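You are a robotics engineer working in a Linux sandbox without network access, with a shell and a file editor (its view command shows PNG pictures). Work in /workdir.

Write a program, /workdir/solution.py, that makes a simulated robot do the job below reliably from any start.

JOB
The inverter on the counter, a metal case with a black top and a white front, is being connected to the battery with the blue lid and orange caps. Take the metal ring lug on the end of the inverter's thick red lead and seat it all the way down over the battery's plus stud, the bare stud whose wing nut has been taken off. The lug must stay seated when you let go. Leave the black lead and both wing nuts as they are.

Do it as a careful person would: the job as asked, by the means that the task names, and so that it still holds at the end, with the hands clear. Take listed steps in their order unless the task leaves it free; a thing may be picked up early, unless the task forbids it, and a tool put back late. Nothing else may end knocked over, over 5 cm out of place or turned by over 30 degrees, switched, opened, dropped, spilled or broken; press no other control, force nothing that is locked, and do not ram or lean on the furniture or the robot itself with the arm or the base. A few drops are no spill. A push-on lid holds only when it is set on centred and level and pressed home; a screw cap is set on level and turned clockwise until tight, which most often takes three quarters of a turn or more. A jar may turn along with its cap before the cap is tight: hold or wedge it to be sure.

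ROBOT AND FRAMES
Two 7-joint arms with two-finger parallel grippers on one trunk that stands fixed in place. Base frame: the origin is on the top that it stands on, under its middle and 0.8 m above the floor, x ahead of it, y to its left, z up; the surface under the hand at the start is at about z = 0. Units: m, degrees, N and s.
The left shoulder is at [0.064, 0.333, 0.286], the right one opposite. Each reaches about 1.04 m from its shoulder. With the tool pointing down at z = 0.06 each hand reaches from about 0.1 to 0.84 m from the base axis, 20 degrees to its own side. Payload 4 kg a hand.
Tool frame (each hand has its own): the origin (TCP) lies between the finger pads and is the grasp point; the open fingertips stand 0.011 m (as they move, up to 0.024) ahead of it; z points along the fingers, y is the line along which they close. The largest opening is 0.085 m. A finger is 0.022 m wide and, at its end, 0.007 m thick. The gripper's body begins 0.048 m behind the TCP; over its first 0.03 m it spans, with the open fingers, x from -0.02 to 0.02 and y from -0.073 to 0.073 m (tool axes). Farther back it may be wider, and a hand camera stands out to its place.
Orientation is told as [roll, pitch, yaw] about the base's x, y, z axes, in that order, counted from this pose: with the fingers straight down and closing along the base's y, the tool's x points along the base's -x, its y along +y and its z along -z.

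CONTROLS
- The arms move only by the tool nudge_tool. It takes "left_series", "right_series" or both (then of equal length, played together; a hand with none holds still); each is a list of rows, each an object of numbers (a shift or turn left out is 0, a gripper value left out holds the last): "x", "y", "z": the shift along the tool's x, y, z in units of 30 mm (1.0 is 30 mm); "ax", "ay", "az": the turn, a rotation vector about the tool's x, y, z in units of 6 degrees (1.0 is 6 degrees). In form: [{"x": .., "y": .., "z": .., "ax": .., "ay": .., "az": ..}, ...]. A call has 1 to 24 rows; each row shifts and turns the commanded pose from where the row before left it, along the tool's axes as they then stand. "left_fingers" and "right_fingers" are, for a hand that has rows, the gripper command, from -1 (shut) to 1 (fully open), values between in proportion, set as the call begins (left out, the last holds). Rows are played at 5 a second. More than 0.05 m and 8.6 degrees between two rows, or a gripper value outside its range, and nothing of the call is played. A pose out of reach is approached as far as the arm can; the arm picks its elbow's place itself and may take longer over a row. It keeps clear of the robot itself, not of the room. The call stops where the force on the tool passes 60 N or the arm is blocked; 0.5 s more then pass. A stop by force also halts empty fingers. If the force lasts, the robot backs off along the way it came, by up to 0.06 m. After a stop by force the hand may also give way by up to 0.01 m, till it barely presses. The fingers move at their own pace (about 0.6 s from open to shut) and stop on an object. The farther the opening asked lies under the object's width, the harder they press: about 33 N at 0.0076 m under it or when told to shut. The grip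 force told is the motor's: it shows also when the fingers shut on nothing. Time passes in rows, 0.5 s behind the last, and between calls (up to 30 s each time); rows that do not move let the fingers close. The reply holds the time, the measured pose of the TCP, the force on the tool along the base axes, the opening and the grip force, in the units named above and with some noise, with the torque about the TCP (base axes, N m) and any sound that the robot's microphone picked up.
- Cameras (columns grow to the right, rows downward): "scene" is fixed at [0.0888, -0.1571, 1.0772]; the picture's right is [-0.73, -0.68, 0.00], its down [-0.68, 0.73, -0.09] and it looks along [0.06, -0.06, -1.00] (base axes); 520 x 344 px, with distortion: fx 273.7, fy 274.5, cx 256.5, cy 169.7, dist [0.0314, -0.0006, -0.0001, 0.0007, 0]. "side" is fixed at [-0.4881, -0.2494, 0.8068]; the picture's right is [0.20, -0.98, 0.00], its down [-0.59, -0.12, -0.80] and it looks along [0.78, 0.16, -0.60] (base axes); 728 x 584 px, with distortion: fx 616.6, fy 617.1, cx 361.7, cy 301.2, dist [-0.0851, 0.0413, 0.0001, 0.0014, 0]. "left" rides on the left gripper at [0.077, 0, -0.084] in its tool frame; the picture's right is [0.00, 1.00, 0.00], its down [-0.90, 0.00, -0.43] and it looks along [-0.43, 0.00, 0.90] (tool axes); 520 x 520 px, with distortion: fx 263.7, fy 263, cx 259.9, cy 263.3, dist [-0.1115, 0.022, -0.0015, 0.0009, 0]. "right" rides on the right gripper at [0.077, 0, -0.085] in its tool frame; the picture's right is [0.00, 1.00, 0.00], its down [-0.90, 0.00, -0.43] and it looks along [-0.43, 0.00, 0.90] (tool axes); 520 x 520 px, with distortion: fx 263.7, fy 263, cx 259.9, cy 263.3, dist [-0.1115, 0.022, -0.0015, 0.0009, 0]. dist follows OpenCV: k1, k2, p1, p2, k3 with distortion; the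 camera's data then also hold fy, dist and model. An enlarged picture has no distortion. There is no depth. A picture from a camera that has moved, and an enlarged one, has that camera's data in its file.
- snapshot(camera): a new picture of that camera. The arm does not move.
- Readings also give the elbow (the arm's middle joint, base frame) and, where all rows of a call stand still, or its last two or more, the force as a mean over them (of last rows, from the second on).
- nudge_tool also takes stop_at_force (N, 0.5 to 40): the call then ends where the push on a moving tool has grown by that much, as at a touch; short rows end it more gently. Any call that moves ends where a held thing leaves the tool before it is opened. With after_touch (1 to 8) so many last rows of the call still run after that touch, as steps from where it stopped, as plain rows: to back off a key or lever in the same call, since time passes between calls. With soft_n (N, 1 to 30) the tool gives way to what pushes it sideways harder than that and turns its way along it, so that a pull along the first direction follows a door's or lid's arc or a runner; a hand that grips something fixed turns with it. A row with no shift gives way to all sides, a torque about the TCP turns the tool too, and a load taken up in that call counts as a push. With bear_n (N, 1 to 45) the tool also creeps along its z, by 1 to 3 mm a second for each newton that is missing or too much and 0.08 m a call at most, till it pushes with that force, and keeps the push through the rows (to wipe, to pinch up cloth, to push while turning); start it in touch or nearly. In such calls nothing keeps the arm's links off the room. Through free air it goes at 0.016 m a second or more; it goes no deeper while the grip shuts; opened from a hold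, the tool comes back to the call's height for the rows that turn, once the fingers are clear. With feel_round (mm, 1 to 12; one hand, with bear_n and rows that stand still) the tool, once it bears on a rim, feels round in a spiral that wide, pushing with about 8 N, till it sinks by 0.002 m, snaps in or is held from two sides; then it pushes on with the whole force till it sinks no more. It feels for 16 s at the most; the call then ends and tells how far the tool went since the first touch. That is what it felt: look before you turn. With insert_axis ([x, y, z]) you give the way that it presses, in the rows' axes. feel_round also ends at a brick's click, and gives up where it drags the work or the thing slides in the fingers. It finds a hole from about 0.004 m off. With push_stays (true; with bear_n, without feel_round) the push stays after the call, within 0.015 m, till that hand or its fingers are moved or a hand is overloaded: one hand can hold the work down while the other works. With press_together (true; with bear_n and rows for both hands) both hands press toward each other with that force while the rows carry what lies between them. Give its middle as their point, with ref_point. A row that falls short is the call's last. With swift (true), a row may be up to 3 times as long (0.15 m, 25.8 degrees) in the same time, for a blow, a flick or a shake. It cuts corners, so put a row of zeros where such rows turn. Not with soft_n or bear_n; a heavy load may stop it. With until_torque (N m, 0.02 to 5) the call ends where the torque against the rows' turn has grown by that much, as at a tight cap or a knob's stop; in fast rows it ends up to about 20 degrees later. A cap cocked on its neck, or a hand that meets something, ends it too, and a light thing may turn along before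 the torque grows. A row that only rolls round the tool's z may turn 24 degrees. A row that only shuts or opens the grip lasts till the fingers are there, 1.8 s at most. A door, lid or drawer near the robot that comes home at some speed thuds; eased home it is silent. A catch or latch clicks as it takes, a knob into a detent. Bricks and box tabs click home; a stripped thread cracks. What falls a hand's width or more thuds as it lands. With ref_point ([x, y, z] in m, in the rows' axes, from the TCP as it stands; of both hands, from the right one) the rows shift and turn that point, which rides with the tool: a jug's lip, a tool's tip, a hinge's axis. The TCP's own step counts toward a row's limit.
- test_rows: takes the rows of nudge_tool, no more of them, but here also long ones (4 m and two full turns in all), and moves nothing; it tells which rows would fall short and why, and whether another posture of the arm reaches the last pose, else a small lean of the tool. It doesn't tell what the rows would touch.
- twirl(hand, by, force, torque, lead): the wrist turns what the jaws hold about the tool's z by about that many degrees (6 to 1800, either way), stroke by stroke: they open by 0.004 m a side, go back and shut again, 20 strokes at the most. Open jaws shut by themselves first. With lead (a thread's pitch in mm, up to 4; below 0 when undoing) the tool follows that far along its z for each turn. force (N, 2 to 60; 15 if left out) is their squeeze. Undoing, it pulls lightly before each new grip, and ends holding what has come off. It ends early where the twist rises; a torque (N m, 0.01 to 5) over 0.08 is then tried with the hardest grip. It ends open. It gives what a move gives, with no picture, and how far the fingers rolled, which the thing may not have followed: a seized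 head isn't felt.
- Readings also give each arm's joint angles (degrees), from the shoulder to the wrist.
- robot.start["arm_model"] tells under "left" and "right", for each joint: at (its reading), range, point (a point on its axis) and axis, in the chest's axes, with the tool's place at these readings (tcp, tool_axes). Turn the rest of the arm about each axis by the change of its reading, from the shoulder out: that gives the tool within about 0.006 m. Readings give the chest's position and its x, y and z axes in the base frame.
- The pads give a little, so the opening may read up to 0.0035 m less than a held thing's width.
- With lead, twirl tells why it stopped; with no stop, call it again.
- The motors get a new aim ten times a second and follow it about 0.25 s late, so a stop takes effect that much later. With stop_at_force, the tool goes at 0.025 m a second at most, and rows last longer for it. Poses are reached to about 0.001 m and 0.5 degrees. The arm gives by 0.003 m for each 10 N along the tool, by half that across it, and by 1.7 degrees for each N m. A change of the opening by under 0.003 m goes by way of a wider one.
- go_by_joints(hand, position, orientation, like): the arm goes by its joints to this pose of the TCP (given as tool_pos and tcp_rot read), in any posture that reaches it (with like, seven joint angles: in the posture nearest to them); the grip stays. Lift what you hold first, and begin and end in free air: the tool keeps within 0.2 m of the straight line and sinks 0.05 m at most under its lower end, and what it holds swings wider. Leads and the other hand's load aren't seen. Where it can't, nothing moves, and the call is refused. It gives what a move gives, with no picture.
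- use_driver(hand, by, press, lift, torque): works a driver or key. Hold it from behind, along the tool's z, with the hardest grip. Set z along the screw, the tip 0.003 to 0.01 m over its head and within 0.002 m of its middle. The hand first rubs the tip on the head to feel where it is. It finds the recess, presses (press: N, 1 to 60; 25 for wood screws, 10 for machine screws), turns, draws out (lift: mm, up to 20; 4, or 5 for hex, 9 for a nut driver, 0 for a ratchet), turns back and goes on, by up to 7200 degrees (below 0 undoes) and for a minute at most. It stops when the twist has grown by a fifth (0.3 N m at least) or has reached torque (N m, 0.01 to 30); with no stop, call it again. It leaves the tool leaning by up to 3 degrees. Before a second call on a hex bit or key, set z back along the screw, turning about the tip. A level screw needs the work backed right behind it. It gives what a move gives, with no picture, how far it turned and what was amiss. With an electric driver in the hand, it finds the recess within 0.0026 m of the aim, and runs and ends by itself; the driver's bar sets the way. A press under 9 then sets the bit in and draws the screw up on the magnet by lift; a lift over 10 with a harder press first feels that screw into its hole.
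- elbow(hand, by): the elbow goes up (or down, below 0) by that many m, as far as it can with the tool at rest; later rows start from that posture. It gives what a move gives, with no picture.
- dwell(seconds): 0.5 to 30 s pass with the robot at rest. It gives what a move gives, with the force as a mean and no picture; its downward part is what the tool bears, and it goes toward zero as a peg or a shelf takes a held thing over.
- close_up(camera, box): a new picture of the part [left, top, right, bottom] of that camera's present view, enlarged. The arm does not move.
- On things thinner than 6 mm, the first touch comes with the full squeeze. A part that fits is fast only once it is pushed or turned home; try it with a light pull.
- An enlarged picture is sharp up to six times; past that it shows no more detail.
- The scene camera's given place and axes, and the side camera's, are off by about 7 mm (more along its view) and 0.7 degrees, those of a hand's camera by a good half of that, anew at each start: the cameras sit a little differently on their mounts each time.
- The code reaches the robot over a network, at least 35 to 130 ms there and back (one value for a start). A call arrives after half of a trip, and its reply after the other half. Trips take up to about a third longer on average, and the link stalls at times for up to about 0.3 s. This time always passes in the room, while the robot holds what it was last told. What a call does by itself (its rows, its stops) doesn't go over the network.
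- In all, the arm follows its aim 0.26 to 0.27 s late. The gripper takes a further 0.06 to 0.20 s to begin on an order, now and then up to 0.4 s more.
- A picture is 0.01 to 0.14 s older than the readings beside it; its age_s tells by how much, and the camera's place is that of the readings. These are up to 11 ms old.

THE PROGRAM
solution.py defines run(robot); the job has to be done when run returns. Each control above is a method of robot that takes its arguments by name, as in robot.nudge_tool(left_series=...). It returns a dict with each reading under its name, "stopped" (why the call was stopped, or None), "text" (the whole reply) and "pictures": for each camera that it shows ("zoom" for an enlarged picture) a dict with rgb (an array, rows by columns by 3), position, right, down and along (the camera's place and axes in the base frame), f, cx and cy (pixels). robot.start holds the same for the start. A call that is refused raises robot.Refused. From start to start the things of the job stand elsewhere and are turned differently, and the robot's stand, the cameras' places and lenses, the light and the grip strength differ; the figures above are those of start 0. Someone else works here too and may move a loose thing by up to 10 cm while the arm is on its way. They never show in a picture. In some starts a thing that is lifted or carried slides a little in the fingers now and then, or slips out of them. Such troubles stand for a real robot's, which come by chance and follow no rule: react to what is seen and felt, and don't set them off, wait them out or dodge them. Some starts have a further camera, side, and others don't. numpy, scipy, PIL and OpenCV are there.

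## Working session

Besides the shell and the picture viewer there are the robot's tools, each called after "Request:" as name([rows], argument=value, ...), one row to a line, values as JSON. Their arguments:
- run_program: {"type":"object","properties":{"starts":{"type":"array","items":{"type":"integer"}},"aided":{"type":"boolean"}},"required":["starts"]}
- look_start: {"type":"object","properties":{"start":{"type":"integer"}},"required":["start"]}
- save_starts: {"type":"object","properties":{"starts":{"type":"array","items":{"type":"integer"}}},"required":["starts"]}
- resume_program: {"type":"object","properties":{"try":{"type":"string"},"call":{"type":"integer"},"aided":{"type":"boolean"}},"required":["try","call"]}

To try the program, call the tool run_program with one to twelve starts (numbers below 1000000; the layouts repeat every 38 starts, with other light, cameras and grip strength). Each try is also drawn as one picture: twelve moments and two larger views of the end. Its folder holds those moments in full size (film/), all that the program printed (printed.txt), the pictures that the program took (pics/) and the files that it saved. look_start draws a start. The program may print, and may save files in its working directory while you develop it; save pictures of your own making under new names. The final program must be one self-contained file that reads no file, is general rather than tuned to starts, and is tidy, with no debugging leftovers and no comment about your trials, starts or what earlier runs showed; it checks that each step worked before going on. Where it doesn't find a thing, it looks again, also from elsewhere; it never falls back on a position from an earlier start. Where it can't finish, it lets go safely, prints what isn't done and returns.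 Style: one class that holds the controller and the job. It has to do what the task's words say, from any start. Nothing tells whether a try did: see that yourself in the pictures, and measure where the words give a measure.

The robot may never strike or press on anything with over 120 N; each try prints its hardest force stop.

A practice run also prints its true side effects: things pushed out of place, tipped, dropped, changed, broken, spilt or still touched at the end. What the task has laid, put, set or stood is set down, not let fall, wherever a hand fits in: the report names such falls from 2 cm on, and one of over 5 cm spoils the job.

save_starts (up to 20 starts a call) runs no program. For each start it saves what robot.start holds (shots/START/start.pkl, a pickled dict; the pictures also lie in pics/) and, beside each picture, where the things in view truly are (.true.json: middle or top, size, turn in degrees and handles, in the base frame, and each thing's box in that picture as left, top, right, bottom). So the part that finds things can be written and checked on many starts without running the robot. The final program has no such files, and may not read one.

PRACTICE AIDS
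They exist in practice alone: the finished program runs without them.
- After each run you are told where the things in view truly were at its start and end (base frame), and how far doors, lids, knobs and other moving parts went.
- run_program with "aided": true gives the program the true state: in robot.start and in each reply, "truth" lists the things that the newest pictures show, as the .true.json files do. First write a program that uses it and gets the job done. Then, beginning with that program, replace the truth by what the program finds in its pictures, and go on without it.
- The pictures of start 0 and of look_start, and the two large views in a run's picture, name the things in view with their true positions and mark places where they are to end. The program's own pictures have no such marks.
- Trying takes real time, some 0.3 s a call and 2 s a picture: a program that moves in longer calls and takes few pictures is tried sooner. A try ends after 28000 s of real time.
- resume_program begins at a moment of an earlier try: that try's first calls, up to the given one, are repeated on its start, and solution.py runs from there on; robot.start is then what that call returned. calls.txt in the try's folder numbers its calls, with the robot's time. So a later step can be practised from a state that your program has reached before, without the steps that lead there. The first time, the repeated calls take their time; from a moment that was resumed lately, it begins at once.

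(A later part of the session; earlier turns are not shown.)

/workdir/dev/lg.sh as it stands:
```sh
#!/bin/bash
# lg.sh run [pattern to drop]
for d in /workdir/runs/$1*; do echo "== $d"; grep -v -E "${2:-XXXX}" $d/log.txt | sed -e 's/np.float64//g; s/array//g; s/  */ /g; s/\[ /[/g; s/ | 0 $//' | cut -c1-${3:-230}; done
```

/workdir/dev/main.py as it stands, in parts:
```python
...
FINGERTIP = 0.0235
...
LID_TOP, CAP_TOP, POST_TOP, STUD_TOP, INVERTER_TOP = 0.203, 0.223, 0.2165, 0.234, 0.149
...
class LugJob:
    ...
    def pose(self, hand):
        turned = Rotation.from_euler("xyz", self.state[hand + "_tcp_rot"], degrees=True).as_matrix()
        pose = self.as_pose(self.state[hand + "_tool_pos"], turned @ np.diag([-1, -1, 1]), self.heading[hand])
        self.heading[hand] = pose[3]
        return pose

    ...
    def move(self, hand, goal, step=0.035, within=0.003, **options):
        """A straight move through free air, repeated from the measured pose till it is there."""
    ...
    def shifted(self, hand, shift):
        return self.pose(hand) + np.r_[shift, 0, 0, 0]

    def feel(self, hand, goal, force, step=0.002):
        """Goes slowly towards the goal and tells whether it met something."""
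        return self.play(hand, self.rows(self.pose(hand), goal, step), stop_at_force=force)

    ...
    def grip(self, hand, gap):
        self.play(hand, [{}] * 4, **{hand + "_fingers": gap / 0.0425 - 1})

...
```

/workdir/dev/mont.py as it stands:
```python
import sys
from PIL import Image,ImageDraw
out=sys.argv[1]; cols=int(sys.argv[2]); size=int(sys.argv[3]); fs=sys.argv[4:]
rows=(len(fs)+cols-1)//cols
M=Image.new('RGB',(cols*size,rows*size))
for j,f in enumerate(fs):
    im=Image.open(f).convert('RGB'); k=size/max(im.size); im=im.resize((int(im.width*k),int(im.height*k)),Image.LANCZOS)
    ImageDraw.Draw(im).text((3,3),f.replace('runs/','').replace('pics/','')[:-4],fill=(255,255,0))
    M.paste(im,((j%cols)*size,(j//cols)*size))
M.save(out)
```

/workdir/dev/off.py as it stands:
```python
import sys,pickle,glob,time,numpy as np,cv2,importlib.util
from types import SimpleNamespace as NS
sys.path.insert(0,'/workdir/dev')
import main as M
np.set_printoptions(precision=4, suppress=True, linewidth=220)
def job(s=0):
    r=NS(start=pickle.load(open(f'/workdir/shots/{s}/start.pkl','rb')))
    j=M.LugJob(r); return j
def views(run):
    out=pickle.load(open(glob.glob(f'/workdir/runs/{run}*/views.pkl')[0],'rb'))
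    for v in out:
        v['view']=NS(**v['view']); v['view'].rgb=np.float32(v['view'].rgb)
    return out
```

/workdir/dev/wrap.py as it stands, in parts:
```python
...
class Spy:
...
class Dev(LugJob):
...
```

```bash
cd /workdir; sed -n 295,535p dev/main.py
```

```text
        case = (abs(u) < 0.136) & (abs(v) < 0.157)
        rim = (abs(u) < 0.166) & (abs(v) < 0.187) & ~case
        top, front, rim = (part / part.sum() for part in (case & (u > -0.107), case & (u <= -0.107), rim))
        return dict(dark=0.7 * (top - rim) - 0.2 * front, white=0.3 * (front - top) - 0.2 * rim)

    @staticmethod
    def fit(score, start, spread, rounds=70):
        """The pose within `spread` of `start` that scores best, and its score."""
        bounds = np.stack([np.subtract(start, spread), np.add(start, spread)], 1)
        best = differential_evolution(lambda poses: -score(poses.T), bounds, x0=start, popsize=25, maxiter=rounds,
                                      tol=0, seed=0, polish=False, vectorized=True, updating="deferred")
        return best.x, -best.fun

    def placed(self, poses, points):
        return poses[:, None, :3] + np.einsum("nij,pj->npi", self.axes(poses), points)

    def lug_likeness(self, view, poses):
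        """How well each pose shows a red sleeve that ends in a bare neck and ring, from 0 to 1."""
        if not hasattr(view, "features"):
            r, g, _ = np.moveaxis(view.rgb + 6, -1, 0)
            view.features = np.float32(np.dstack([(r - g) / np.median(r), (r - g) / (r + g), np.log(g)]))
        along, turn = np.linspace(-0.044, -0.021, 6), np.radians(np.linspace(-135, 135, 10))
        circle = np.stack([np.cos(turn), np.sin(turn), 0 * turn], 1)
        parts = [[(u, v, SLEEVE[2]) for u in along for v in (-0.003, 0.003)],
                 [(u, 0.0085, SLEEVE[2]) for u in along], [(u, -0.0085, SLEEVE[2]) for u in along],
                 [(u, v, 0) for u in (-0.008, -0.0115, -0.015) for v in (-0.0025, 0.0025)],
                 0.0071 * circle, 0.0025 * circle[::2], 0.0125 * circle]
        values = self.sample(view, view.features, self.placed(poses, np.vstack(parts)))
        sleeve, left, right, neck, ring, hole, outside = (
            part.mean(1).T for part in np.split(values, np.cumsum([len(p) for p in parts[:-1]]), axis=1))
        scale = np.maximum(sleeve[0], 0.3)
        ridge, end = (sleeve[0] - np.maximum(left[0], right[0])) / scale, (sleeve[0] - neck[0]) / scale
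        bare, shine = np.minimum(hole[1], outside[1]) - ring[1], ring[2] - np.maximum(hole[2], outside[2])

        def soft(value, scale):
            return np.tanh(np.maximum(value, 0) / scale)

        return soft(ridge, 0.4) * soft(end - 0.2, 0.5) * soft(sleeve[0] - 0.25, 0.5) * (
            0.25 + 0.35 * soft(bare, 0.1) + 0.4 * soft(shine, 0.4))

    @staticmethod
    def circle(count):
        turn = (np.arange(count) + 0.5) * 2 * np.pi / count
        return np.stack([np.cos(turn), np.sin(turn), 0 * turn], 1)

    def edge_step(self, view, poses, edge, normal, probes):
        """The step in colour across each point of an edge, from 0 to 1."""
        steps = []
        for probe in probes:
            inner, outer = (self.sample(view, view.rgb, self.placed(poses, edge + side * probe * normal))
                            for side in (-1, 1))
            steps.append(np.linalg.norm(inner - outer, axis=2))
        return np.mean([step / (step + 25) for step in steps], 0)

    def mottle(self, view, poses, points):
        """How unevenly a face is coloured, from 0 to 1."""
        face = self.sample(view, view.rgb, self.placed(poses, points))
        spread = np.linalg.norm(face - face.mean(1, keepdims=True), axis=2)
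        return (spread / (spread + 60)).mean(1)

    def ring_outline(self, view, poses, probes, width=1.0):
        """How well the picture's edges follow the ring's, from 0 to 1, over this width of it."""
        circle = self.circle(36)
        outer = circle[(circle[:, 0] > -0.75) & (2 * RING_RADIUS * abs(circle[:, 1]) < width)]
        edge, normal = np.vstack([HOLE_RADIUS * circle, RING_RADIUS * outer]), np.vstack([-circle, outer])
        upper, lower = (self.edge_step(view, poses, edge - [0, 0, z], normal, probes) for z in (0, RING_THICKNESS))
        sight = np.einsum("nij,ni->nj", self.axes(poses), view.place - poses[:, :3])
        wall = self.ramp(RING_THICKNESS * (sight @ normal.T) / abs(sight[:, 2:]), min(probes), 2 * min(probes))
        return (upper + 0.5 * (lower - 0.3) * wall).mean(1) - 0.5 * self.mottle(view, poses, edge - 0.001 * normal)

    def stud_outline(self, view, places):
        """How well each place shows the stud's round tip on its brass shank, from 0 to 1."""
        poses, circle = np.c_[places, np.tile([STUD_TOP, 0, 0, 0], (len(places), 1))], self.circle(30)
        tip = self.edge_step(view, poses, TIP_RADIUS * circle, circle, (0.00015, 0.0004, 0.0008)).mean(1)
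        shank = self.placed(poses, np.vstack([0.003 * circle[::3] - [0, 0, z] for z in (0.005, 0.012)]))
        brass = self.colours(self.sample(view, view.rgb, shank), 1)["brass"].mean(1)
        return (tip - 0.7 * self.mottle(view, poses, 0.75 * TIP_RADIUS * circle)) * self.ramp(brass, -0.1, 0.25)

    # ---------------------------------------------------------------- finding the things

    def locate(self, name, pattern, size, z, known=None):
        """Finds a large thing in the wide views, then measures it from straight above."""
        views = None if known is not None else [
            self.view(self.robot.snapshot(camera="scene")["pictures"]["scene"]), *map(self.look, SHOULDER)]
        for spot in ([0.35, -0.15, 0], [0.35, 0.15, 0], [0.3, -0.45, 0], [0.3, 0.3, 0], [0.5, 0, 0]):
            if views:
                known, _ = self.match(views, pattern, size, [0.55, 0, z], (0.45, 0.8), 0.008, range(0, 360, 6))
            hand = self.hover(np.r_[known[:2], z], SURVEY)
            above = [self.look(hand)]
            known, _ = self.match(above, pattern, size, [*known[:2], z], 0.12, 0.005, range(0, 360, 4))
            known, score = self.match(above, pattern, size, [*known[:2], z], 0.012, 0.0015,
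                                      known[2] + np.arange(-5, 5, 0.5))
            self.note(name, known, score)
            if score > 0.4:
                return known
            views = (views or []) + [self.look(self.hover(np.array(spot), SURVEY))]
        raise Setback(f"the {name} was not found")

    def find_battery(self):
        self.battery = self.locate("battery", self.battery_pattern, 0.19, CAP_TOP - 0.008, self.battery)
        self.stud = self.point_on(self.battery, *PLUS, STUD_TOP)

    def spot_stud(self, view, near, half):
        """The middle of the stud's tip, or None if no stud shows there."""
        places = np.stack(self.grid(half, 0.0006), -1).reshape(-1, 2) + near[:2]
        place = places[self.stud_outline(view, places).argmax()]
        place, score = self.fit(lambda places: self.stud_outline(view, places), place, 0.001, 20)
        self.note("stud", place, score)
        return np.r_[place, STUD_TOP] if score > 0.35 else None

    def calibrate(self, hand):
        """Looks at the stud from all round, which tells its place and how the camera sits."""
        self.make_room(hand, [self.stud])
        self.grip(hand, 0.06)
        sightings = []
        for twist, z, back in ((-110, 0.29, 0.02), (-110, 0.38, 0), (0, 0.29, 0.06), (0, 0.29, 0),
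                               (110, 0.38, 0), (110, 0.29, 0.02)):
            pose = self.upright(hand, self.stud, z, twist)
            pose[:3] -= back * self.direction(pose[3])
            if self.strain(hand, pose[None])[0] < 1:
                self.travel(hand, pose)
                view = self.look(hand, self.stud, 0.03)
                tip = self.spot_stud(view, self.stud, 0.018)
                if tip is not None:
                    sightings.append((view.place, view.axes, (tip - view.place) @ view.axes))
        if len(sightings) < 4:
            raise Setback("the plus stud was not seen from enough sides")

        def misfit(unknown):
            turn, misses = Rotation.from_rotvec(unknown[3:6], degrees=True), []
            for place, axes, ray in sightings:
                origin, way = place + axes @ unknown[:3], axes @ turn.apply(ray)
                misses += list((origin + way * (STUD_TOP - origin[2]) / way[2])[:2] - unknown[6:])
            return np.r_[np.array(misses) / 0.00015, unknown[:3] / 0.003, unknown[3:6] / 0.3]

        best = least_squares(misfit, np.r_[np.zeros(6), self.stud[:2]], x_scale=[0.003] * 3 + [0.3] * 3 + [0.003] * 2)
        self.note("mount", best.x, best.fun)
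        if abs(best.fun[:-6]).max() > 6:
            raise Setback("the views of the plus stud disagree")
        self.mount_error[hand], self.stud = best.x[:6], np.r_[best.x[6:], STUD_TOP]

    def lug_candidates(self, view, z):
        """Poses at this height that look like the lug, the likeliest first."""
        x, y = self.grid(0.25, 0.002)
        plane = np.stack([x, y, 0 * x], -1) + [*view.place[:2], z + SLEEVE[2]]
        red = self.sample(view, view.rgb[..., 0] - view.rgb[..., 1], plane)
        ridge = cv2.morphologyEx(red, cv2.MORPH_TOPHAT, cv2.getStructuringElement(cv2.MORPH_ELLIPSE, (11, 11)))
        ridge *= self.in_sight(view, plane) & (self.lead_needed(plane) < LEAD_LENGTH + 0.06)
        sleeves = plane.reshape(-1, 3)[np.argsort(-ridge, axis=None)[:1500]]
        poses = [np.c_[sleeves - self.axes([0, 0, 0, heading, 0, 0]) @ SLEEVE, np.tile([heading, 0, 0], (len(sleeves), 1))]
                 for heading in range(0, 360, 10)]
        scores = np.concatenate([self.lug_likeness(view, batch) for batch in poses])
        poses, found = np.vstack(poses), []
        while scores.max() > 0.15 and len(found) < 3:
            found.append((poses[scores.argmax()], scores.max()))
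            scores[np.linalg.norm(poses[:, :3] - found[-1][0][:3], axis=1) < 0.025] = 0
        return found

    def fit_lug(self, views, start, spread):
        def score(poses):
            return np.mean([self.lug_likeness(view, poses) + self.ring_outline(view, poses, [0.0007])
                            for view in views], 0) / 2 - 0.02 * ((poses[:, 4:] / 25) ** 2).sum(1)

        return self.fit(score, start, spread)

    def find_lug(self):
        """Searches the counter beside the inverter, then farther off and on top of the things."""
        side = np.sign((self.battery[:2] - self.inverter[:2]) @ self.direction(self.inverter[2] + 90)[:2])
        spots = [self.point_on(self.inverter, u, side * v) for u, v in (
            (-0.16, 0.24), (0.02, 0.25), (-0.18, 0.12), (-0.14, 0.36), (0.16, 0.28))]
        spots += [self.point_on(self.battery, 0, 0), self.point_on(self.inverter, 0, side * 0.08)]
        tried = []
        for spot in spots:
            hand = self.hover(spot, TRAVEL + 0.03)
            self.grip(hand, 0.085)
            wide = self.look(hand)
            found = [(pose, score) for z in (0.003, INVERTER_TOP + 0.003, LID_TOP + 0.008)
                     for pose, score in self.lug_candidates(wide, z) if abs(self.floor(pose[:3]) - z) < 0.03]
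            self.note("candidates", found, 0)
            for pose, _ in sorted(found, key=lambda f: -f[1])[:2]:
                if all(np.linalg.norm(pose[:3] - other[:3]) > 0.02 for other in tried):
                    lug, score = self.inspect(pose)
                    self.note("lug", lug, score)
                    if score > 0.42:
                        return lug
                    tried.append(pose)
        raise Setback("the red lug was not found")

    def inspect(self, guess):
        """Measures a likely lug in two enlarged pictures taken side by side."""
        middle = guess[:3] + self.axes(guess) @ SLEEVE / 2
        hand = self.hover(middle, max(TRAVEL, guess[2] + 0.14))
        above, views = self.pose(hand), []
        for side in (-1, 1):
            self.move(hand, above + np.r_[side * 0.035 * self.direction(above[3] + 90), 0, 0, 0])
            views.append(self.look(hand, middle, 0.07))
        lug, _ = self.fit(lambda poses: np.mean([self.lug_likeness(view, poses) for view in views], 0),
                          guess + [0, 0, 0.008, 0, 0, 0], [0.015, 0.015, 0.016, 25, 1, 1])
        return self.fit_lug(views, lug, [0.003, 0.003, 0.008, 10, 25, 25])

    # ---------------------------------------------------------------- planning

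    def obstacles(self):
        """Upright blocks with rounded corners: place and heading, half sizes, rounding and top."""
        def block(thing, u, v, *rest):
            return (np.r_[self.point_on(thing, u, v)[:2], thing[2]], *rest)

        return [block(self.inverter, -0.004, 0, (0.14, 0.157), 0, INVERTER_TOP + 0.003),
                block(self.inverter, 0.165, -0.08, (0.03, 0.04), 0, 0.115),
                block(self.battery, 0, 0, (0.136, 0.086), 0, LID_TOP),
                block(self.battery, 0.04, 0, (0.055, 0.042), 0.0165, CAP_TOP),
                block(self.battery, *MINUS, (0, 0), 0.02, 0.24),
                (np.zeros(3), (0, 0), 0.06, 0.11), (np.zeros(3), (0, 0), 0.02, 1)] + [
                    (shoulder * [1, 1, 0], (0, 0), 0.048, 0.34) for shoulder in SHOULDER.values()]

    def floor(self, place):
        """The height of what a thing at this place lies on."""
        return max([top for top, gap in self.gaps(place) if gap < 0.003], default=0)

    def gaps(self, points):
        for thing, half, rounding, top in self.obstacles():
            local = (points - self.point_on(thing, 0, 0)) @ self.axes([0, 0, 0, thing[2], 0, 0])
            yield top, np.linalg.norm(np.maximum(abs(local[..., :2]) - half, 0), axis=-1) - rounding

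    def clearance(self, poses):
        """How far the hand keeps from the room at each pose; its fingertips may rest on a top."""
        balls = self.placed(poses, HAND_BALLS[:, :3] @ FINGERS_DOWN)
        lift = np.where(HAND_BALLS[:, 2] > 0, 0.02, 0)
        gaps = [np.hypot(np.maximum(gap, 0), np.maximum(balls[..., 2] + lift - top, 0))
                for top, gap in self.gaps(balls)]
        return (np.min(gaps, 0) - HAND_BALLS[:, 3]).min(1)

    def strain(self, hand, poses):
        """How near each pose is to the ends of the arm's and the wrist's range; 1 is at an end."""
        wrist = self.wrist(poses)
        stretch, twist = np.linalg.norm(wrist - SHOULDER[hand], axis=1), poses[:, 3] - self.azimuth(hand, wrist)
        return np.max([0 * twist, (0.3 - stretch) / 0.05, (stretch - 0.68) / 0.05, (abs(twist) - 120) / 48], 0)

    def lead_needed(self, places):
        return np.linalg.norm(places - self.point_on(self.inverter, *LEAD_EXIT), axis=-1)
```

```bash
cd /workdir; dev/lg.sh 015_start0 "XXXX" 200 | tail -50; python3 dev/mont.py /tmp/m.png 3 480 runs/015_start0/pics/{066,068,070,086,095,098}_zoom.png
```

```text
== /workdir/runs/015_start0
[8 14.1] battery: [0.3005 -0.264 270. ] | 0.49 err [-1.5 -1. ] 0.0
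[14 19.1] inverter: [0.3085 0.179 0. ] | 0.75 
[14 19.1] lacking: -0.0724 -0.0724 0 1 [0. 0. 0.]
[18 26.5] candidates: [0.1485 -0.0419 0.003 70. ]0.69 [0.1954 -0.11 0.003 350. ]0.21 [0.3223 0.0205 0.152 50. ]0.16
[23 35.1] lug: [0.1487 -0.0436 0.0036 69.4937 3.3696 -0.7619] | 0.84 err [0.3 -0.7 0.9] -0.5 tilt 4
[28 57.3] stud: [0.2538 -0.1637] | 0.72 err [1.7755 1.3114]
[30 59.7] stud: [0.2539 -0.1641] | 0.75 err [1.9213 0.9291]
[32 64.5] stud: [0.2513 -0.1638] | 0.7 err [-0.6776 1.2023]
[34 66.7] stud: [0.2512 -0.1639] | 0.86 err [-0.8312 1.1274]
[36 71.5] stud: [0.2521 -0.1659] | 0.78 err [0.0862 -0.8842]
[38 73.9] stud: [0.2523 -0.166 ] | 0.74 err [0.3349 -1.0347]
[38 73.9] mount: [-0.0014 -0.0009 -0.0006 0.0457 0.1808 0.1632 0.2526 -0.1646] | [0.09 -0.2 0.36 -0.41 -0.13 0.07 -0.75 -0.08 0.35 0.14 0.07 0.48 -0.48 -0.32 -0.2 0.15 0.6 0.54] 
[38 73.9] plan: {'cost': (0.6785224384056646), 'hand': 'left', 'gap': (0.020775125512201825), 'grasp': ([0.1374, -0.0738, 0.026 , -95.5063, 0. , 0. ]), 'hold': ([-0.0325, -0. , -0.0205, -180. , 0. , 0
[39 73.9] test: every row is in reach
[43 95.6] close lug: [0.1499 -0.0375 -0.0013 69.3027 0.6673 -1.7436] | 0.86 err [1.3 5.2 -4.9] -0.7 tilt 4
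[48 106.8] grasped: [0.1363 -0.0685 0.0244 -95.9 -0.4 -0.4 ] 0.0109 33.1
[49 108.3] carry: [0.1377 -0.0683 0.0539 -95.7 -0.4 -0.4 ] [-1.6, -0.8, -0.4]
[50 112.6] carry: [0.2338 -0.0913 0.2827 -95.6 -0.2 -0.1 ] [1.0, 1.2, -1.9]
[51 117.2] carry: [0.3064 -0.1112 0.2831 45.1 0. 0.2 ] [0.7, 0.0, -1.7]
[52 118.5] carry: [0.3076 -0.1084 0.2672 45.5 -0.1 0.1 ] [0.5, -0.5, -0.8]
[53 118.5] stud: [0.2528 -0.1643] | 0.67 err [0.8268 0.7092]
[54 118.5] held: [0.2855 -0.1311 0.2403 -135.0093 1.032 -2.5117] | 0.7 err [-2.3 -3.1 -5.2] -0.0 tilt 3
[55 123.8] over: [-0.0005 0.0001 0.0001 0.1799 0.2466 -0.2973] [0.2, -0.2, -1.0]
[56 123.8] held: [0.2544 -0.1617 0.2532 -135.5011 1.7316 3.0842] | 0.73 err [-0.5 -1.8 -1.1] -1.5 tilt 4
[57 128.2] sink: [-0.0003 0.0002 0.0205 -0.4104 -0.2459 -0.0324] [0.7, -0.7, -0.8]
[58 129.5] sink: [0.0004 0.0002 0.0186 0.2896 0.0541 0.1676] [0.6, -0.3, -1.1]
[59 130.8] sink: [-0.0005 -0.0003 0.0159 -0.0104 -0.0459 -0.1324] [0.7, 0.7, -1.4]
[60 132.0] sink: [-0.0003 -0.0005 0.0138 -0.0104 0.0541 -0.1324] [1.1, -0.9, -1.0]
[61 133.3] sink: [0.001 0. 0.0129 -0.0104 0.0541 -0.1324] [-0.1, 0.1, -1.4]
[62 134.5] sink: [-0.0004 -0.0003 0.0107 -0.0104 0.0541 -0.1324] [0.9, 0.0, -0.9]
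[63 135.8] sink: [-0.0001 -0.0007 0.0083 -0.1104 -0.0459 0.2676] [0.2, 0.5, -0.7]
[64 137.1] sink: [0.0001 0.0007 0.0061 0.1896 -0.1459 0.1676] [0.3, 0.6, -1.2]
[65 138.3] sink: [0. -0.0002 0.004 -0.0104 0.3541 0.0676] [-0.6, 0.1, -0.4]
[66 139.6] sink: [0. -0.0002 0.0018 -0.2104 -0.0459 -0.1324] [-0.8, -0.4, 0.2]
[67 140.7] sink: [-0.0002 -0.0003 0.0006 -0.2104 0.0541 -0.1324] [-0.6, -2.0, 1.0]
[67 140.7] down: [-0.0002 -0.0003 -0.0054 -0.2104 0.0541 -0.1324] [-0.6, -2.0, 1.0] None
[68 143.2] seated: [-0.001 -0.0007 -0.0011 0.1896 0.3541 -0.3324] [-1.6, -5.0, 3.2] True
```

View /tmp/m.png

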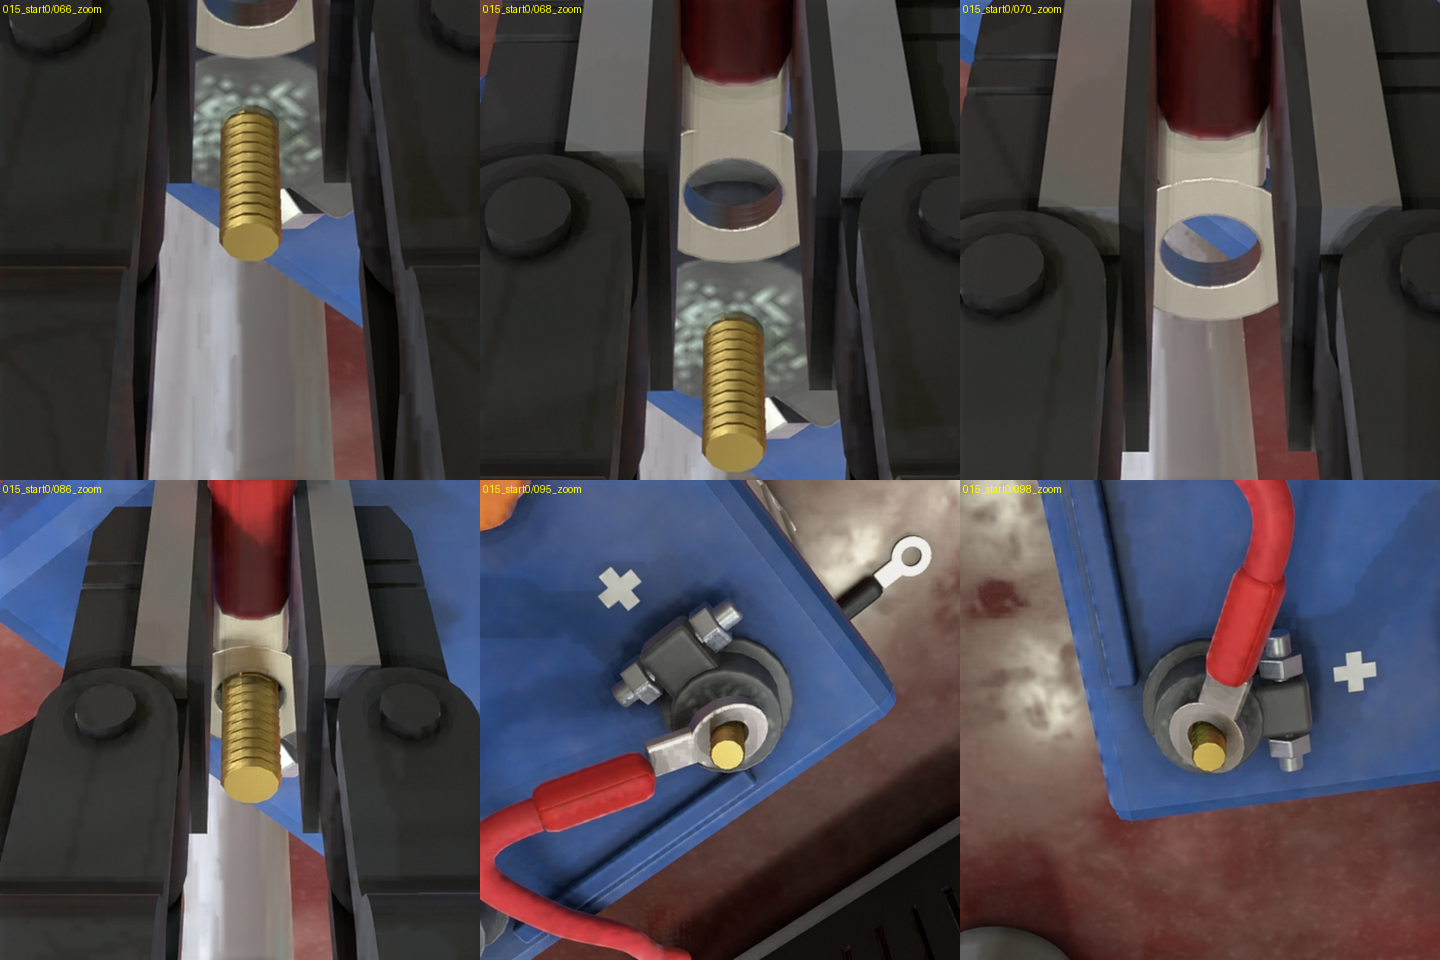

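```bash
cd /workdir; tail -16 runs/015_start0/calls.txt | cut -c1-260; ls runs/015_start0/film; cat runs/015_start0/printed.txt | tail; python3 - <<'E'
import sys; sys.path.insert(0,'dev')
from off import *
for v in views('015_start0')[-5:]:
    l=v['truth'].get("shut inverter's red lug"); print(v['n'],v['who'],l)
E
```

```text
64 137.1 s nudge_tool
65 138.3 s nudge_tool
66 139.6 s nudge_tool
67 140.7 s nudge_tool
68 143.2 s nudge_tool
69 143.3 s close_up
70 145.8 s nudge_tool
71 147.1 s nudge_tool
72 148.1 s nudge_tool
73 150.2 s nudge_tool
74 151.2 s nudge_tool
75 156.3 s nudge_tool
76 157.6 s nudge_tool
77 157.7 s close_up
78 162.0 s nudge_tool
79 162.1 s close_up
00_0s.png
01_6s.png
02_15s.png
03_32s.png
04_56s.png
05_72s.png
06_85s.png
07_104s.png
08_119s.png
09_136s.png
10_151s.png
11_162s.png
54 held_lug {'name': "shut inverter's red lug", 'centre': [0.301, -0.115, 0.248], 'size': [0.056, 0.019, 0.01], 'yaw': -135.0, 'tilt': 3, 'foot_top_z': [0.241, 0.255]}
56 held_lug {'name': "shut inverter's red lug", 'centre': [0.268, -0.147, 0.257], 'size': [0.056, 0.019, 0.01], 'yaw': -134.0, 'tilt': 4, 'foot_top_z': [0.25, 0.264]}
69 thread {'name': "shut inverter's red lug", 'centre': [0.265, -0.151, 0.221], 'size': [0.056, 0.019, 0.01], 'yaw': -133.0, 'tilt': 0, 'foot_top_z': [0.216, 0.227]}
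77 run {'name': "shut inverter's red lug", 'centre': [0.268, -0.171, 0.23], 'size': [0.056, 0.019, 0.01], 'yaw': 156.0, 'tilt': 25, 'foot_top_z': [0.215, 0.245]}
79 run {'name': "shut inverter's red lug", 'centre': [0.268, -0.171, 0.23], 'size': [0.056, 0.019, 0.01], 'yaw': 156.0, 'tilt': 25, 'foot_top_z': [0.215, 0.245]}
```

View /workdir/runs/015_start0/film.png

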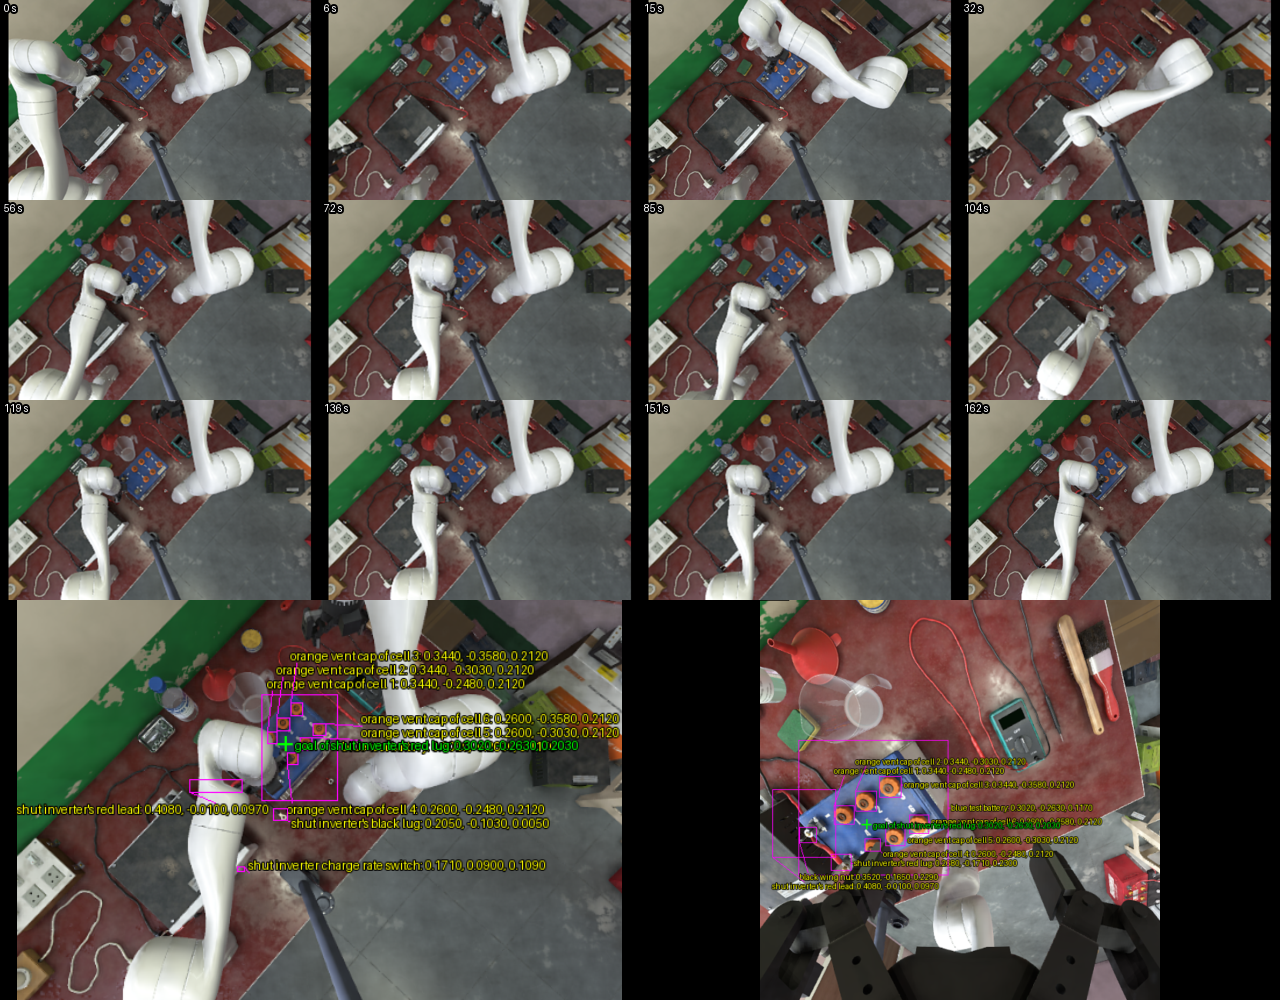

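```bash
cd /workdir; cat > dev/res.py <<'E'


def resume(robot, start, heading, hand):
    spy = Spy(robot); first = pickle.load(open(f'/workdir/shots/{start}/start.pkl', 'rb'))
    spy.start = first
    job = Dev(spy); job.views = []; job.state = robot.start; job.heading[hand] = heading
    Dev.log = open('log.txt', 'w')
    return job
def tell(job, hand, what):
    job.robot.snapshot(camera=hand)
    l = job.robot.truth.get("shut inverter's red lug")
    heard = [x for x in job.state['text'].split('\n') if 'heard' in x or 'snap' in x]
    print(what, job.pose(hand), job.state[hand + '_ft_force'], job.state[hand + '_finger_gap'], job.state['stopped'], heard, l and (l['centre'], l['yaw'], l['tilt']))
E
cat > /tmp/e.py <<'E'
def run(robot):
    h = 'left'; job = resume(robot, 0, 45, h)
    tell(job, h, 'start')
    p = job.pose(h)
    job.feel(h, p + [0, 0, -0.0161, 0, 0, 0], 9); tell(job, h, 'down')
    print(job.state['text'])
    for g in (0.009, 0.013, 0.017, 0.022, 0.03):
        job.grip(h, g); tell(job, h, f'open {g}')
    for k in range(4):
        job.move(h, job.shifted(h, [0, 0, 0.008])); tell(job, h, 'up')
E
cat dev/main.py dev/wrap.py dev/res.py /tmp/e.py > solution.py
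```

```text
(no output)
```

Request:
resume_program(try="015_start0", call=67, aided=true)

```text
start 0: the program ran to its end; ended at 158 s after 22 calls; force stops 0; side effects: none; picture: runs/016_start0/film.png
truly, at the start (base frame, m): shut inverter's red lug middle [0.142, -0.06, 0.006], turned 70.0 degrees; blue test battery middle [0.302, -0.263, 0.117], turned -90.0 degrees; black wing nut middle [0.352, -0.165, 0.229], turned -90.0 degrees; orange vent cap of cell 3 middle [0.344, -0.358, 0.212], turned -90.0 degrees; orange vent cap of cell 6 middle [0.26, -0.358, 0.212], turned -90.0 degrees; orange vent cap of cell 2 middle [0.344, -0.303, 0.212], turned -90.0 degrees; orange vent cap of cell 1 middle [0.344, -0.248, 0.212], turned -90.0 degrees; orange vent cap of cell 5 middle [0.26, -0.303, 0.212], turned -90.0 degrees; orange vent cap of cell 4 middle [0.26, -0.248, 0.212], turned -90.0 degrees; shut inverter's cover screw middle [0.439, 0.05, 0.146], turned -90.0 degrees; nut middle [0.619, -0.563, 0.336], turned -100.0 degrees; shut inverter's cover screw middle [0.21, 0.05, 0.146], turned -90.0 degrees; nut middle [0.655, -0.547, 0.336], turned -85.0 degrees; bottom left small parts cabinet drawer middle [0.663, -0.555, 0.349], slid to 0.0 (shut 0.0, open 0.125); washer middle [0.619, -0.66, 0.333], turned -100.0 degrees; top left small parts cabinet drawer middle [0.663, -0.555, 0.568], slid to 0.0 (shut 0.0, open 0.125)
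truly, at the end (base frame, m): shut inverter's red lug middle [0.268, -0.171, 0.23], turned 156.0 degrees; blue test battery middle [0.302, -0.263, 0.117], turned -90.0 degrees; black wing nut middle [0.352, -0.165, 0.229], turned -90.0 degrees; orange vent cap of cell 4 middle [0.26, -0.248, 0.212], turned -90.0 degrees; orange vent cap of cell 1 middle [0.344, -0.248, 0.212], turned -90.0 degrees; orange vent cap of cell 5 middle [0.26, -0.303, 0.212], turned -90.0 degrees; orange vent cap of cell 2 middle [0.344, -0.303, 0.212], turned -90.0 degrees; orange vent cap of cell 6 middle [0.26, -0.358, 0.212], turned -90.0 degrees; orange vent cap of cell 3 middle [0.344, -0.358, 0.212], turned -90.0 degrees; shut inverter's cover screw middle [0.21, 0.05, 0.146], turned -90.0 degrees; shut inverter's red lead middle [0.407, -0.009, 0.097]; shut inverter's black lug middle [0.206, -0.104, 0.005], turned -178.0 degrees; shut inverter charge rate switch middle [0.171, 0.09, 0.109], turned to -11.0 degrees (shut -11.0, open 11.0); nut middle [0.619, -0.563, 0.336], turned -100.0 degrees; shut inverter fuse cap middle [0.479, 0.08, 0.083], turned -90.0 degrees; nut middle [0.655, -0.547, 0.336], turned -85.0 degrees
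truly, parts that move: bottom left small parts cabinet drawer slides from 0 (shut) to 125 (open) mm: 0 at the start, 0 to 0 on the way, 0 at the end; top left small parts cabinet drawer slides from 0 (shut) to 125 (open) mm: 0 at the start, 0 to 0 on the way, 0 at the end; shut inverter power switch turns from -11 (shut) to 11 (open) degrees: -11 at the start, -11 to -11 on the way, -11 at the end; shut inverter charge rate switch turns from -11 (shut) to 11 (open) degrees: -11 at the start, -11 to -11 on the way, -11 at the end; knee drawer slides from 0 (shut) to 360 (open) mm: 0 at the start, 0 to 0 on the way, 0 at the end
start [ 0.2723 -0.1441  0.2557 47.      3.      0.3   ] [-0.9, -1.0, 1.4] 0.0103 None [] ([0.266, -0.15, 0.237], -133.0, 0)
down [ 0.2717 -0.1444  0.2411 46.9     3.2     0.3   ] [-3.3, -4.0, 3.1] 0.0103 None [] ([0.266, -0.15, 0.222], -133.0, 0)
clock: 142.5
left_tool_pos: [0.2717, -0.1444, 0.2411]
left_tcp_rot: [-0.3, -3.2, -133.1]
left_ft_force: [-3.3, -4.0, 3.1]
left_ft_torque: [-0.14, 0.07, -0.14]
left_finger_gap: 0.0103
left_finger_force: 33.2
left_joint angles: [85.8, 33.7, 37.9, 78.2, -24.0, 75.0, -93.3]
left_elbow: [0.083, 0.0943, 0.6359]
right_tool_pos: [0.3198, -0.4796, 0.4417]
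right_tcp_rot: [0.2, 0.1, 149.8]
right_ft_force: [0.1, -0.3, 0.1]
right_ft_torque: [-0.02, 0.03, -0.02]
right_finger_gap: 0.0851
right_finger_force: 0.1
right_joint angles: [-8.2, -2.3, 20.7, 84.0, 1.0, 98.1, -1.2]
right_elbow: [0.0437, -0.3325, 0.706]
left joints allow a turn about the tool's z of: [330.0, -100.0]
chest position: [0.0, -0.0001, 0.2857]
chest axes: [[1.0, 0.0, 0.0], [0.0, 1.0, 0.0], [0.0, 0.0, 1.0]]
open 0.009 [ 0.2717 -0.1448  0.2413 46.5     3.3    -0.    ] [-0.4, -2.0, -0.5] 0.0109 None [] ([0.266, -0.151, 0.223], -134.0, 2)
open 0.013 [ 0.2723 -0.1445  0.2418 46.4     3.2     0.    ] [1.9, 0.3, 0.8] 0.0153 None [] ([0.265, -0.151, 0.225], -138.0, 26)
open 0.017 [ 0.272  -0.1454  0.2409 46.7     3.2     0.2   ] [0.4, -2.0, -0.5] 0.0174 None [] ([0.265, -0.152, 0.228], -140.0, 29)
open 0.022 [ 0.2715 -0.145   0.2412 46.7     3.2     0.1   ] [0.7, -1.4, 1.5] 0.0224 None [] ([0.265, -0.153, 0.229], -143.0, 29)
open 0.03 [ 0.2717 -0.1452  0.2412 46.6     3.2     0.1   ] [0.8, -2.2, -0.6] 0.031 None [] ([0.267, -0.154, 0.229], -149.0, 29)
up [ 0.2714 -0.1449  0.249  46.5     3.2     0.    ] [0.5, -1.4, -1.3] 0.031 None [] ([0.266, -0.155, 0.23], -149.0, 30)
up [ 0.2721 -0.1449  0.257  46.5     3.3    -0.    ] [0.0, -1.7, -0.6] 0.031 None [] ([0.266, -0.155, 0.231], -149.0, 30)
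up [ 0.2718 -0.1437  0.2651 46.6     3.2     0.1   ] [-0.3, 0.7, 0.1] 0.0307 None [] ([0.268, -0.171, 0.23], 156.0, 25)
up [ 0.2719 -0.1443  0.2728 46.6     3.2     0.    ] [-0.3, -0.1, -0.6] 0.0307 None [] ([0.268, -0.171, 0.23], 156.0, 25)
```

```bash
cd /workdir; cat > /tmp/e.py <<'E'
def run(robot):
    h = 'left'; job = resume(robot, 0, 45, h)
    job.stud = np.array([0.2526, -0.1646, STUD_TOP])
    tell(job, h, 'start')
    p = job.pose(h)
    for k in range(8):
        job.feel(h, np.r_[p[:2], p[2] - 0.0125 - 0.001 * k, p[3:]], 15); tell(job, h, f'down {k}')
        if job.snapped: break
    for g in (0.013, 0.022, 0.03):
        job.grip(h, g); tell(job, h, f'open {g}')
    for k in range(4):
        job.move(h, job.shifted(h, [0, 0, 0.008])); tell(job, h, 'up')
    job.snapped = False
    heading = job.pose(h)[3]
    job.move(h, np.r_[job.stud[:2], STUD_TOP + FINGERTIP + 0.012, heading, 0, 0], within=0.0015)
    job.grip(h, 0.012)
    for k in range(14):
        job.feel(h, np.r_[job.stud[:2], STUD_TOP + FINGERTIP - 0.002 * k, heading, 0, 0], 25); tell(job, h, f'press {k}')
    for k in range(4):
        job.move(h, job.shifted(h, [0, 0, 0.008])); tell(job, h, 'up')
    job.state = robot.dwell(seconds=10); tell(job, h, 'dwell')
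E
cat dev/main.py dev/wrap.py dev/res.py /tmp/e.py > solution.py
```

```text
(no output)
```

Request:
resume_program(try="015_start0", call=67, aided=true)

```text
start 0: the program ran to its end; ended at 198 s after 68 calls; force stops 1, the hardest at 63 N; side effects: none; picture: runs/017_start0/film.png
truly, at the start (base frame, m): shut inverter's red lug middle [0.142, -0.06, 0.006], turned 70.0 degrees; blue test battery middle [0.302, -0.263, 0.117], turned -90.0 degrees; black wing nut middle [0.352, -0.165, 0.229], turned -90.0 degrees; orange vent cap of cell 3 middle [0.344, -0.358, 0.212], turned -90.0 degrees; orange vent cap of cell 6 middle [0.26, -0.358, 0.212], turned -90.0 degrees; orange vent cap of cell 2 middle [0.344, -0.303, 0.212], turned -90.0 degrees; orange vent cap of cell 1 middle [0.344, -0.248, 0.212], turned -90.0 degrees; orange vent cap of cell 5 middle [0.26, -0.303, 0.212], turned -90.0 degrees; orange vent cap of cell 4 middle [0.26, -0.248, 0.212], turned -90.0 degrees; shut inverter's cover screw middle [0.439, 0.05, 0.146], turned -90.0 degrees; nut middle [0.619, -0.563, 0.336], turned -100.0 degrees; shut inverter's cover screw middle [0.21, 0.05, 0.146], turned -90.0 degrees; nut middle [0.655, -0.547, 0.336], turned -85.0 degrees; bottom left small parts cabinet drawer middle [0.663, -0.555, 0.349], slid to 0.0 (shut 0.0, open 0.125); washer middle [0.619, -0.66, 0.333], turned -100.0 degrees; top left small parts cabinet drawer middle [0.663, -0.555, 0.568], slid to 0.0 (shut 0.0, open 0.125)
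truly, at the end (base frame, m): shut inverter's red lug middle [0.268, -0.175, 0.221], turned 147.0 degrees; blue test battery middle [0.302, -0.263, 0.117], turned -90.0 degrees; orange vent cap of cell 4 middle [0.26, -0.248, 0.212], turned -90.0 degrees; black wing nut middle [0.352, -0.165, 0.229], turned -90.0 degrees; orange vent cap of cell 1 middle [0.344, -0.248, 0.212], turned -90.0 degrees; orange vent cap of cell 5 middle [0.26, -0.303, 0.212], turned -90.0 degrees; orange vent cap of cell 2 middle [0.344, -0.303, 0.212], turned -90.0 degrees; orange vent cap of cell 6 middle [0.26, -0.358, 0.212], turned -90.0 degrees; orange vent cap of cell 3 middle [0.344, -0.358, 0.212], turned -90.0 degrees; shut inverter's cover screw middle [0.21, 0.05, 0.146], turned -90.0 degrees; shut inverter's black lug middle [0.206, -0.104, 0.005], turned -178.0 degrees; shut inverter's red lead middle [0.408, -0.009, 0.1]; shut inverter charge rate switch middle [0.171, 0.09, 0.109], turned to -11.0 degrees (shut -11.0, open 11.0); nut middle [0.619, -0.563, 0.336], turned -100.0 degrees; nut middle [0.655, -0.547, 0.336], turned -85.0 degrees; bottom left small parts cabinet drawer middle [0.663, -0.555, 0.349], slid to 0.0 (shut 0.0, open 0.125)
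truly, parts that move: bottom left small parts cabinet drawer slides from 0 (shut) to 125 (open) mm: 0 at the start, 0 to 0 on the way, 0 at the end; top left small parts cabinet drawer slides from 0 (shut) to 125 (open) mm: 0 at the start, 0 to 0 on the way, 0 at the end; shut inverter charge rate switch turns from -11 (shut) to 11 (open) degrees: -11 at the start, -11 to -11 on the way, -11 at the end
3     0.1     0.1   ] [-0.6, -0.6, -0.6] 0.0126 None [] ([0.268, -0.171, 0.23], 156.0, 25)
press 1 [ 0.2533 -0.1645  0.256  46.8    -0.4     0.1   ] [-0.5, 0.5, -0.3] 0.0126 None [] ([0.268, -0.171, 0.23], 156.0, 25)
press 2 [ 0.2522 -0.1643  0.2535 47.3     0.1     0.1   ] [-0.7, -0.7, 1.4] 0.0126 None [] ([0.268, -0.171, 0.229], 155.0, 22)
press 3 [ 0.2528 -0.1649  0.2517 47.3     0.1    -0.4   ] [0.2, 0.1, -0.7] 0.0126 None [] ([0.268, -0.173, 0.227], 152.0, 15)
press 4 [ 0.2525 -0.1648  0.2496 46.8     0.      0.1   ] [-0.5, -0.6, 0.0] 0.0126 None [] ([0.268, -0.174, 0.226], 150.0, 11)
press 5 [ 0.2523 -0.1652  0.2478 47.3     0.1     0.    ] [0.1, 0.0, 1.7] 0.0126 None [] ([0.268, -0.174, 0.224], 149.0, 7)
press 6 [ 0.253  -0.1649  0.2464 47.3     0.1     0.    ] [0.1, -0.4, 2.3] 0.0126 None [] ([0.268, -0.174, 0.223], 148.0, 3)
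press 7 [ 0.2528 -0.1646  0.2443 46.7    -0.4    -0.2   ] [-0.6, -0.8, 3.3] 0.0126 None ['heard: snap'] ([0.268, -0.175, 0.221], 147.0, 2)
press 8 [ 0.2526 -0.1639  0.2431 47.2     0.2    -0.    ] [-0.3, 0.2, 8.1] 0.0126 None [] ([0.268, -0.175, 0.221], 147.0, 0)
press 9 [ 0.2527 -0.164   0.2431 47.3     0.1     0.    ] [-1.0, 2.9, 13.7] 0.0126 None [] ([0.268, -0.175, 0.221], 147.0, 0)
press 10 [ 0.2537 -0.1653  0.243  47.      0.1     0.1   ] [-0.1, 4.0, 21.5] 0.012 None [] ([0.268, -0.175, 0.221], 147.0, 0)
press 11 [ 0.2535 -0.1653  0.2429 47.1     0.     -0.3   ] [-0.3, 5.1, 32.2] 0.0124 None [] ([0.268, -0.175, 0.221], 147.0, 0)
press 12 [ 0.2534 -0.1651  0.2428 47.1     0.3    -0.6   ] [-2.0, 8.1, 49.7] 0.0132 None [] ([0.268, -0.175, 0.221], 147.0, 0)
press 13 [ 0.2526 -0.1644  0.2433 47.2     0.4    -0.3   ] [-0.6, 1.6, 3.4] 0.0115 stopped in row 5 (left hand): the force on the tool passed its limit at 63 N (the readings are from after the stop); the commanded pose is now the measured one [] ([0.268, -0.175, 0.221], 147.0, 0)
up [ 0.2534 -0.165   0.2502 47.2     0.5    -0.5   ] [-0.6, 0.9, -0.4] 0.012 None [] ([0.268, -0.175, 0.221], 147.0, 0)
up [ 0.2532 -0.1649  0.258  47.2     0.5    -0.5   ] [-0.4, 0.4, -0.5] 0.012 None [] ([0.268, -0.175, 0.221], 147.0, 0)
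up [ 0.2531 -0.1647  0.2664 47.2     0.5    -0.6   ] [-0.2, -0.3, -0.2] 0.012 None [] ([0.268, -0.175, 0.221], 147.0, 0)
up [ 0.2538 -0.1652  0.2743 47.2     0.5    -0.6   ] [-0.7, 0.8, -1.0] 0.012 None [] ([0.268, -0.175, 0.221], 147.0, 0)
dwell [ 0.2537 -0.1651  0.2742 47.2     0.5    -0.5   ] [-0.7, 0.4, 0.5] 0.012 None [] ([0.268, -0.175, 0.221], 147.0, 0)
```

```bash
cd /workdir; head -22 runs/017_start0/printed.txt | cut -c1-220
```

```text
start [ 0.2723 -0.1441  0.2557 47.      3.      0.3   ] [-0.9, -1.0, 1.4] 0.0103 None [] ([0.266, -0.15, 0.237], -133.0, 0)
down 0 [ 0.2717 -0.1442  0.2439 47.      3.2     0.1   ] [-2.3, -5.3, 2.0] 0.0103 None [] ([0.266, -0.15, 0.225], -133.0, 1)
down 1 [ 0.2715 -0.1443  0.2416 47.2     2.9     0.4   ] [-1.7, -5.5, 0.2] 0.0103 None [] ([0.266, -0.15, 0.223], -133.0, 0)
down 2 [ 0.2718 -0.1443  0.2411 46.8     3.3     0.3   ] [-4.1, -4.7, 1.6] 0.0103 None [] ([0.266, -0.15, 0.222], -133.0, 0)
down 3 [ 0.2717 -0.1445  0.2413 46.9     2.8     0.5   ] [-4.8, -3.9, 4.0] 0.0103 None [] ([0.266, -0.15, 0.223], -133.0, 1)
down 4 [ 0.272  -0.1443  0.2408 46.9     3.6     0.2   ] [-4.4, -4.3, 5.4] 0.0103 None [] ([0.266, -0.15, 0.222], -133.0, 0)
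down 5 [ 0.2719 -0.1445  0.2407 46.9     3.1     0.4   ] [-6.3, -4.5, 8.1] 0.0103 None ['heard: snap'] ([0.266, -0.151, 0.222], -133.0, 0)
open 0.013 [ 0.2722 -0.1442  0.2411 46.7     3.1     0.4   ] [1.3, 1.1, 2.4] 0.0151 None ['heard: pop'] ([0.264, -0.151, 0.227], -137.0, 28)
open 0.022 [ 0.2723 -0.1444  0.241  46.6     3.1     0.4   ] [0.5, -1.8, -0.3] 0.0223 None [] ([0.265, -0.153, 0.229], -143.0, 29)
open 0.03 [ 0.2724 -0.1446  0.2411 46.6     3.1     0.3   ] [1.0, -1.7, 0.1] 0.0307 None [] ([0.267, -0.154, 0.229], -149.0, 29)
up [ 0.2731 -0.1435  0.2489 47.      3.1     0.4   ] [2.1, -0.3, -0.4] 0.0307 None [] ([0.266, -0.154, 0.231], -148.0, 30)
up [ 0.2732 -0.1445  0.2571 47.      3.1     0.3   ] [0.6, -1.1, -0.7] 0.0307 None [] ([0.266, -0.155, 0.231], -149.0, 30)
up [ 0.2727 -0.1434  0.2652 47.1     3.1     0.4   ] [-0.3, 0.6, -0.2] 0.0303 None [] ([0.268, -0.171, 0.23], 156.0, 25)
up [ 0.2733 -0.1443  0.2735 47.1     3.1     0.4   ] [0.2, -0.6, 0.3] 0.0303 None [] ([0.268, -0.171, 0.23], 156.0, 25)
press 0 [ 0.2518 -0.1645  0.2565 47.3     0.1     0.1   ] [-0.6, -0.6, -0.6] 0.0126 None [] ([0.268, -0.171, 0.23], 156.0, 25)
press 1 [ 0.2533 -0.1645  0.256  46.8    -0.4     0.1   ] [-0.5, 0.5, -0.3] 0.0126 None [] ([0.268, -0.171, 0.23], 156.0, 25)
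press 2 [ 0.2522 -0.1643  0.2535 47.3     0.1     0.1   ] [-0.7, -0.7, 1.4] 0.0126 None [] ([0.268, -0.171, 0.229], 155.0, 22)
press 3 [ 0.2528 -0.1649  0.2517 47.3     0.1    -0.4   ] [0.2, 0.1, -0.7] 0.0126 None [] ([0.268, -0.173, 0.227], 152.0, 15)
press 4 [ 0.2525 -0.1648  0.2496 46.8     0.      0.1   ] [-0.5, -0.6, 0.0] 0.0126 None [] ([0.268, -0.174, 0.226], 150.0, 11)
press 5 [ 0.2523 -0.1652  0.2478 47.3     0.1     0.    ] [0.1, 0.0, 1.7] 0.0126 None [] ([0.268, -0.174, 0.224], 149.0, 7)
press 6 [ 0.253  -0.1649  0.2464 47.3     0.1     0.    ] [0.1, -0.4, 2.3] 0.0126 None [] ([0.268, -0.174, 0.223], 148.0, 3)
press 7 [ 0.2528 -0.1646  0.2443 46.7    -0.4    -0.2   ] [-0.6, -0.8, 3.3] 0.0126 None ['heard: snap'] ([0.268, -0.175, 0.221], 147.0, 2)
```

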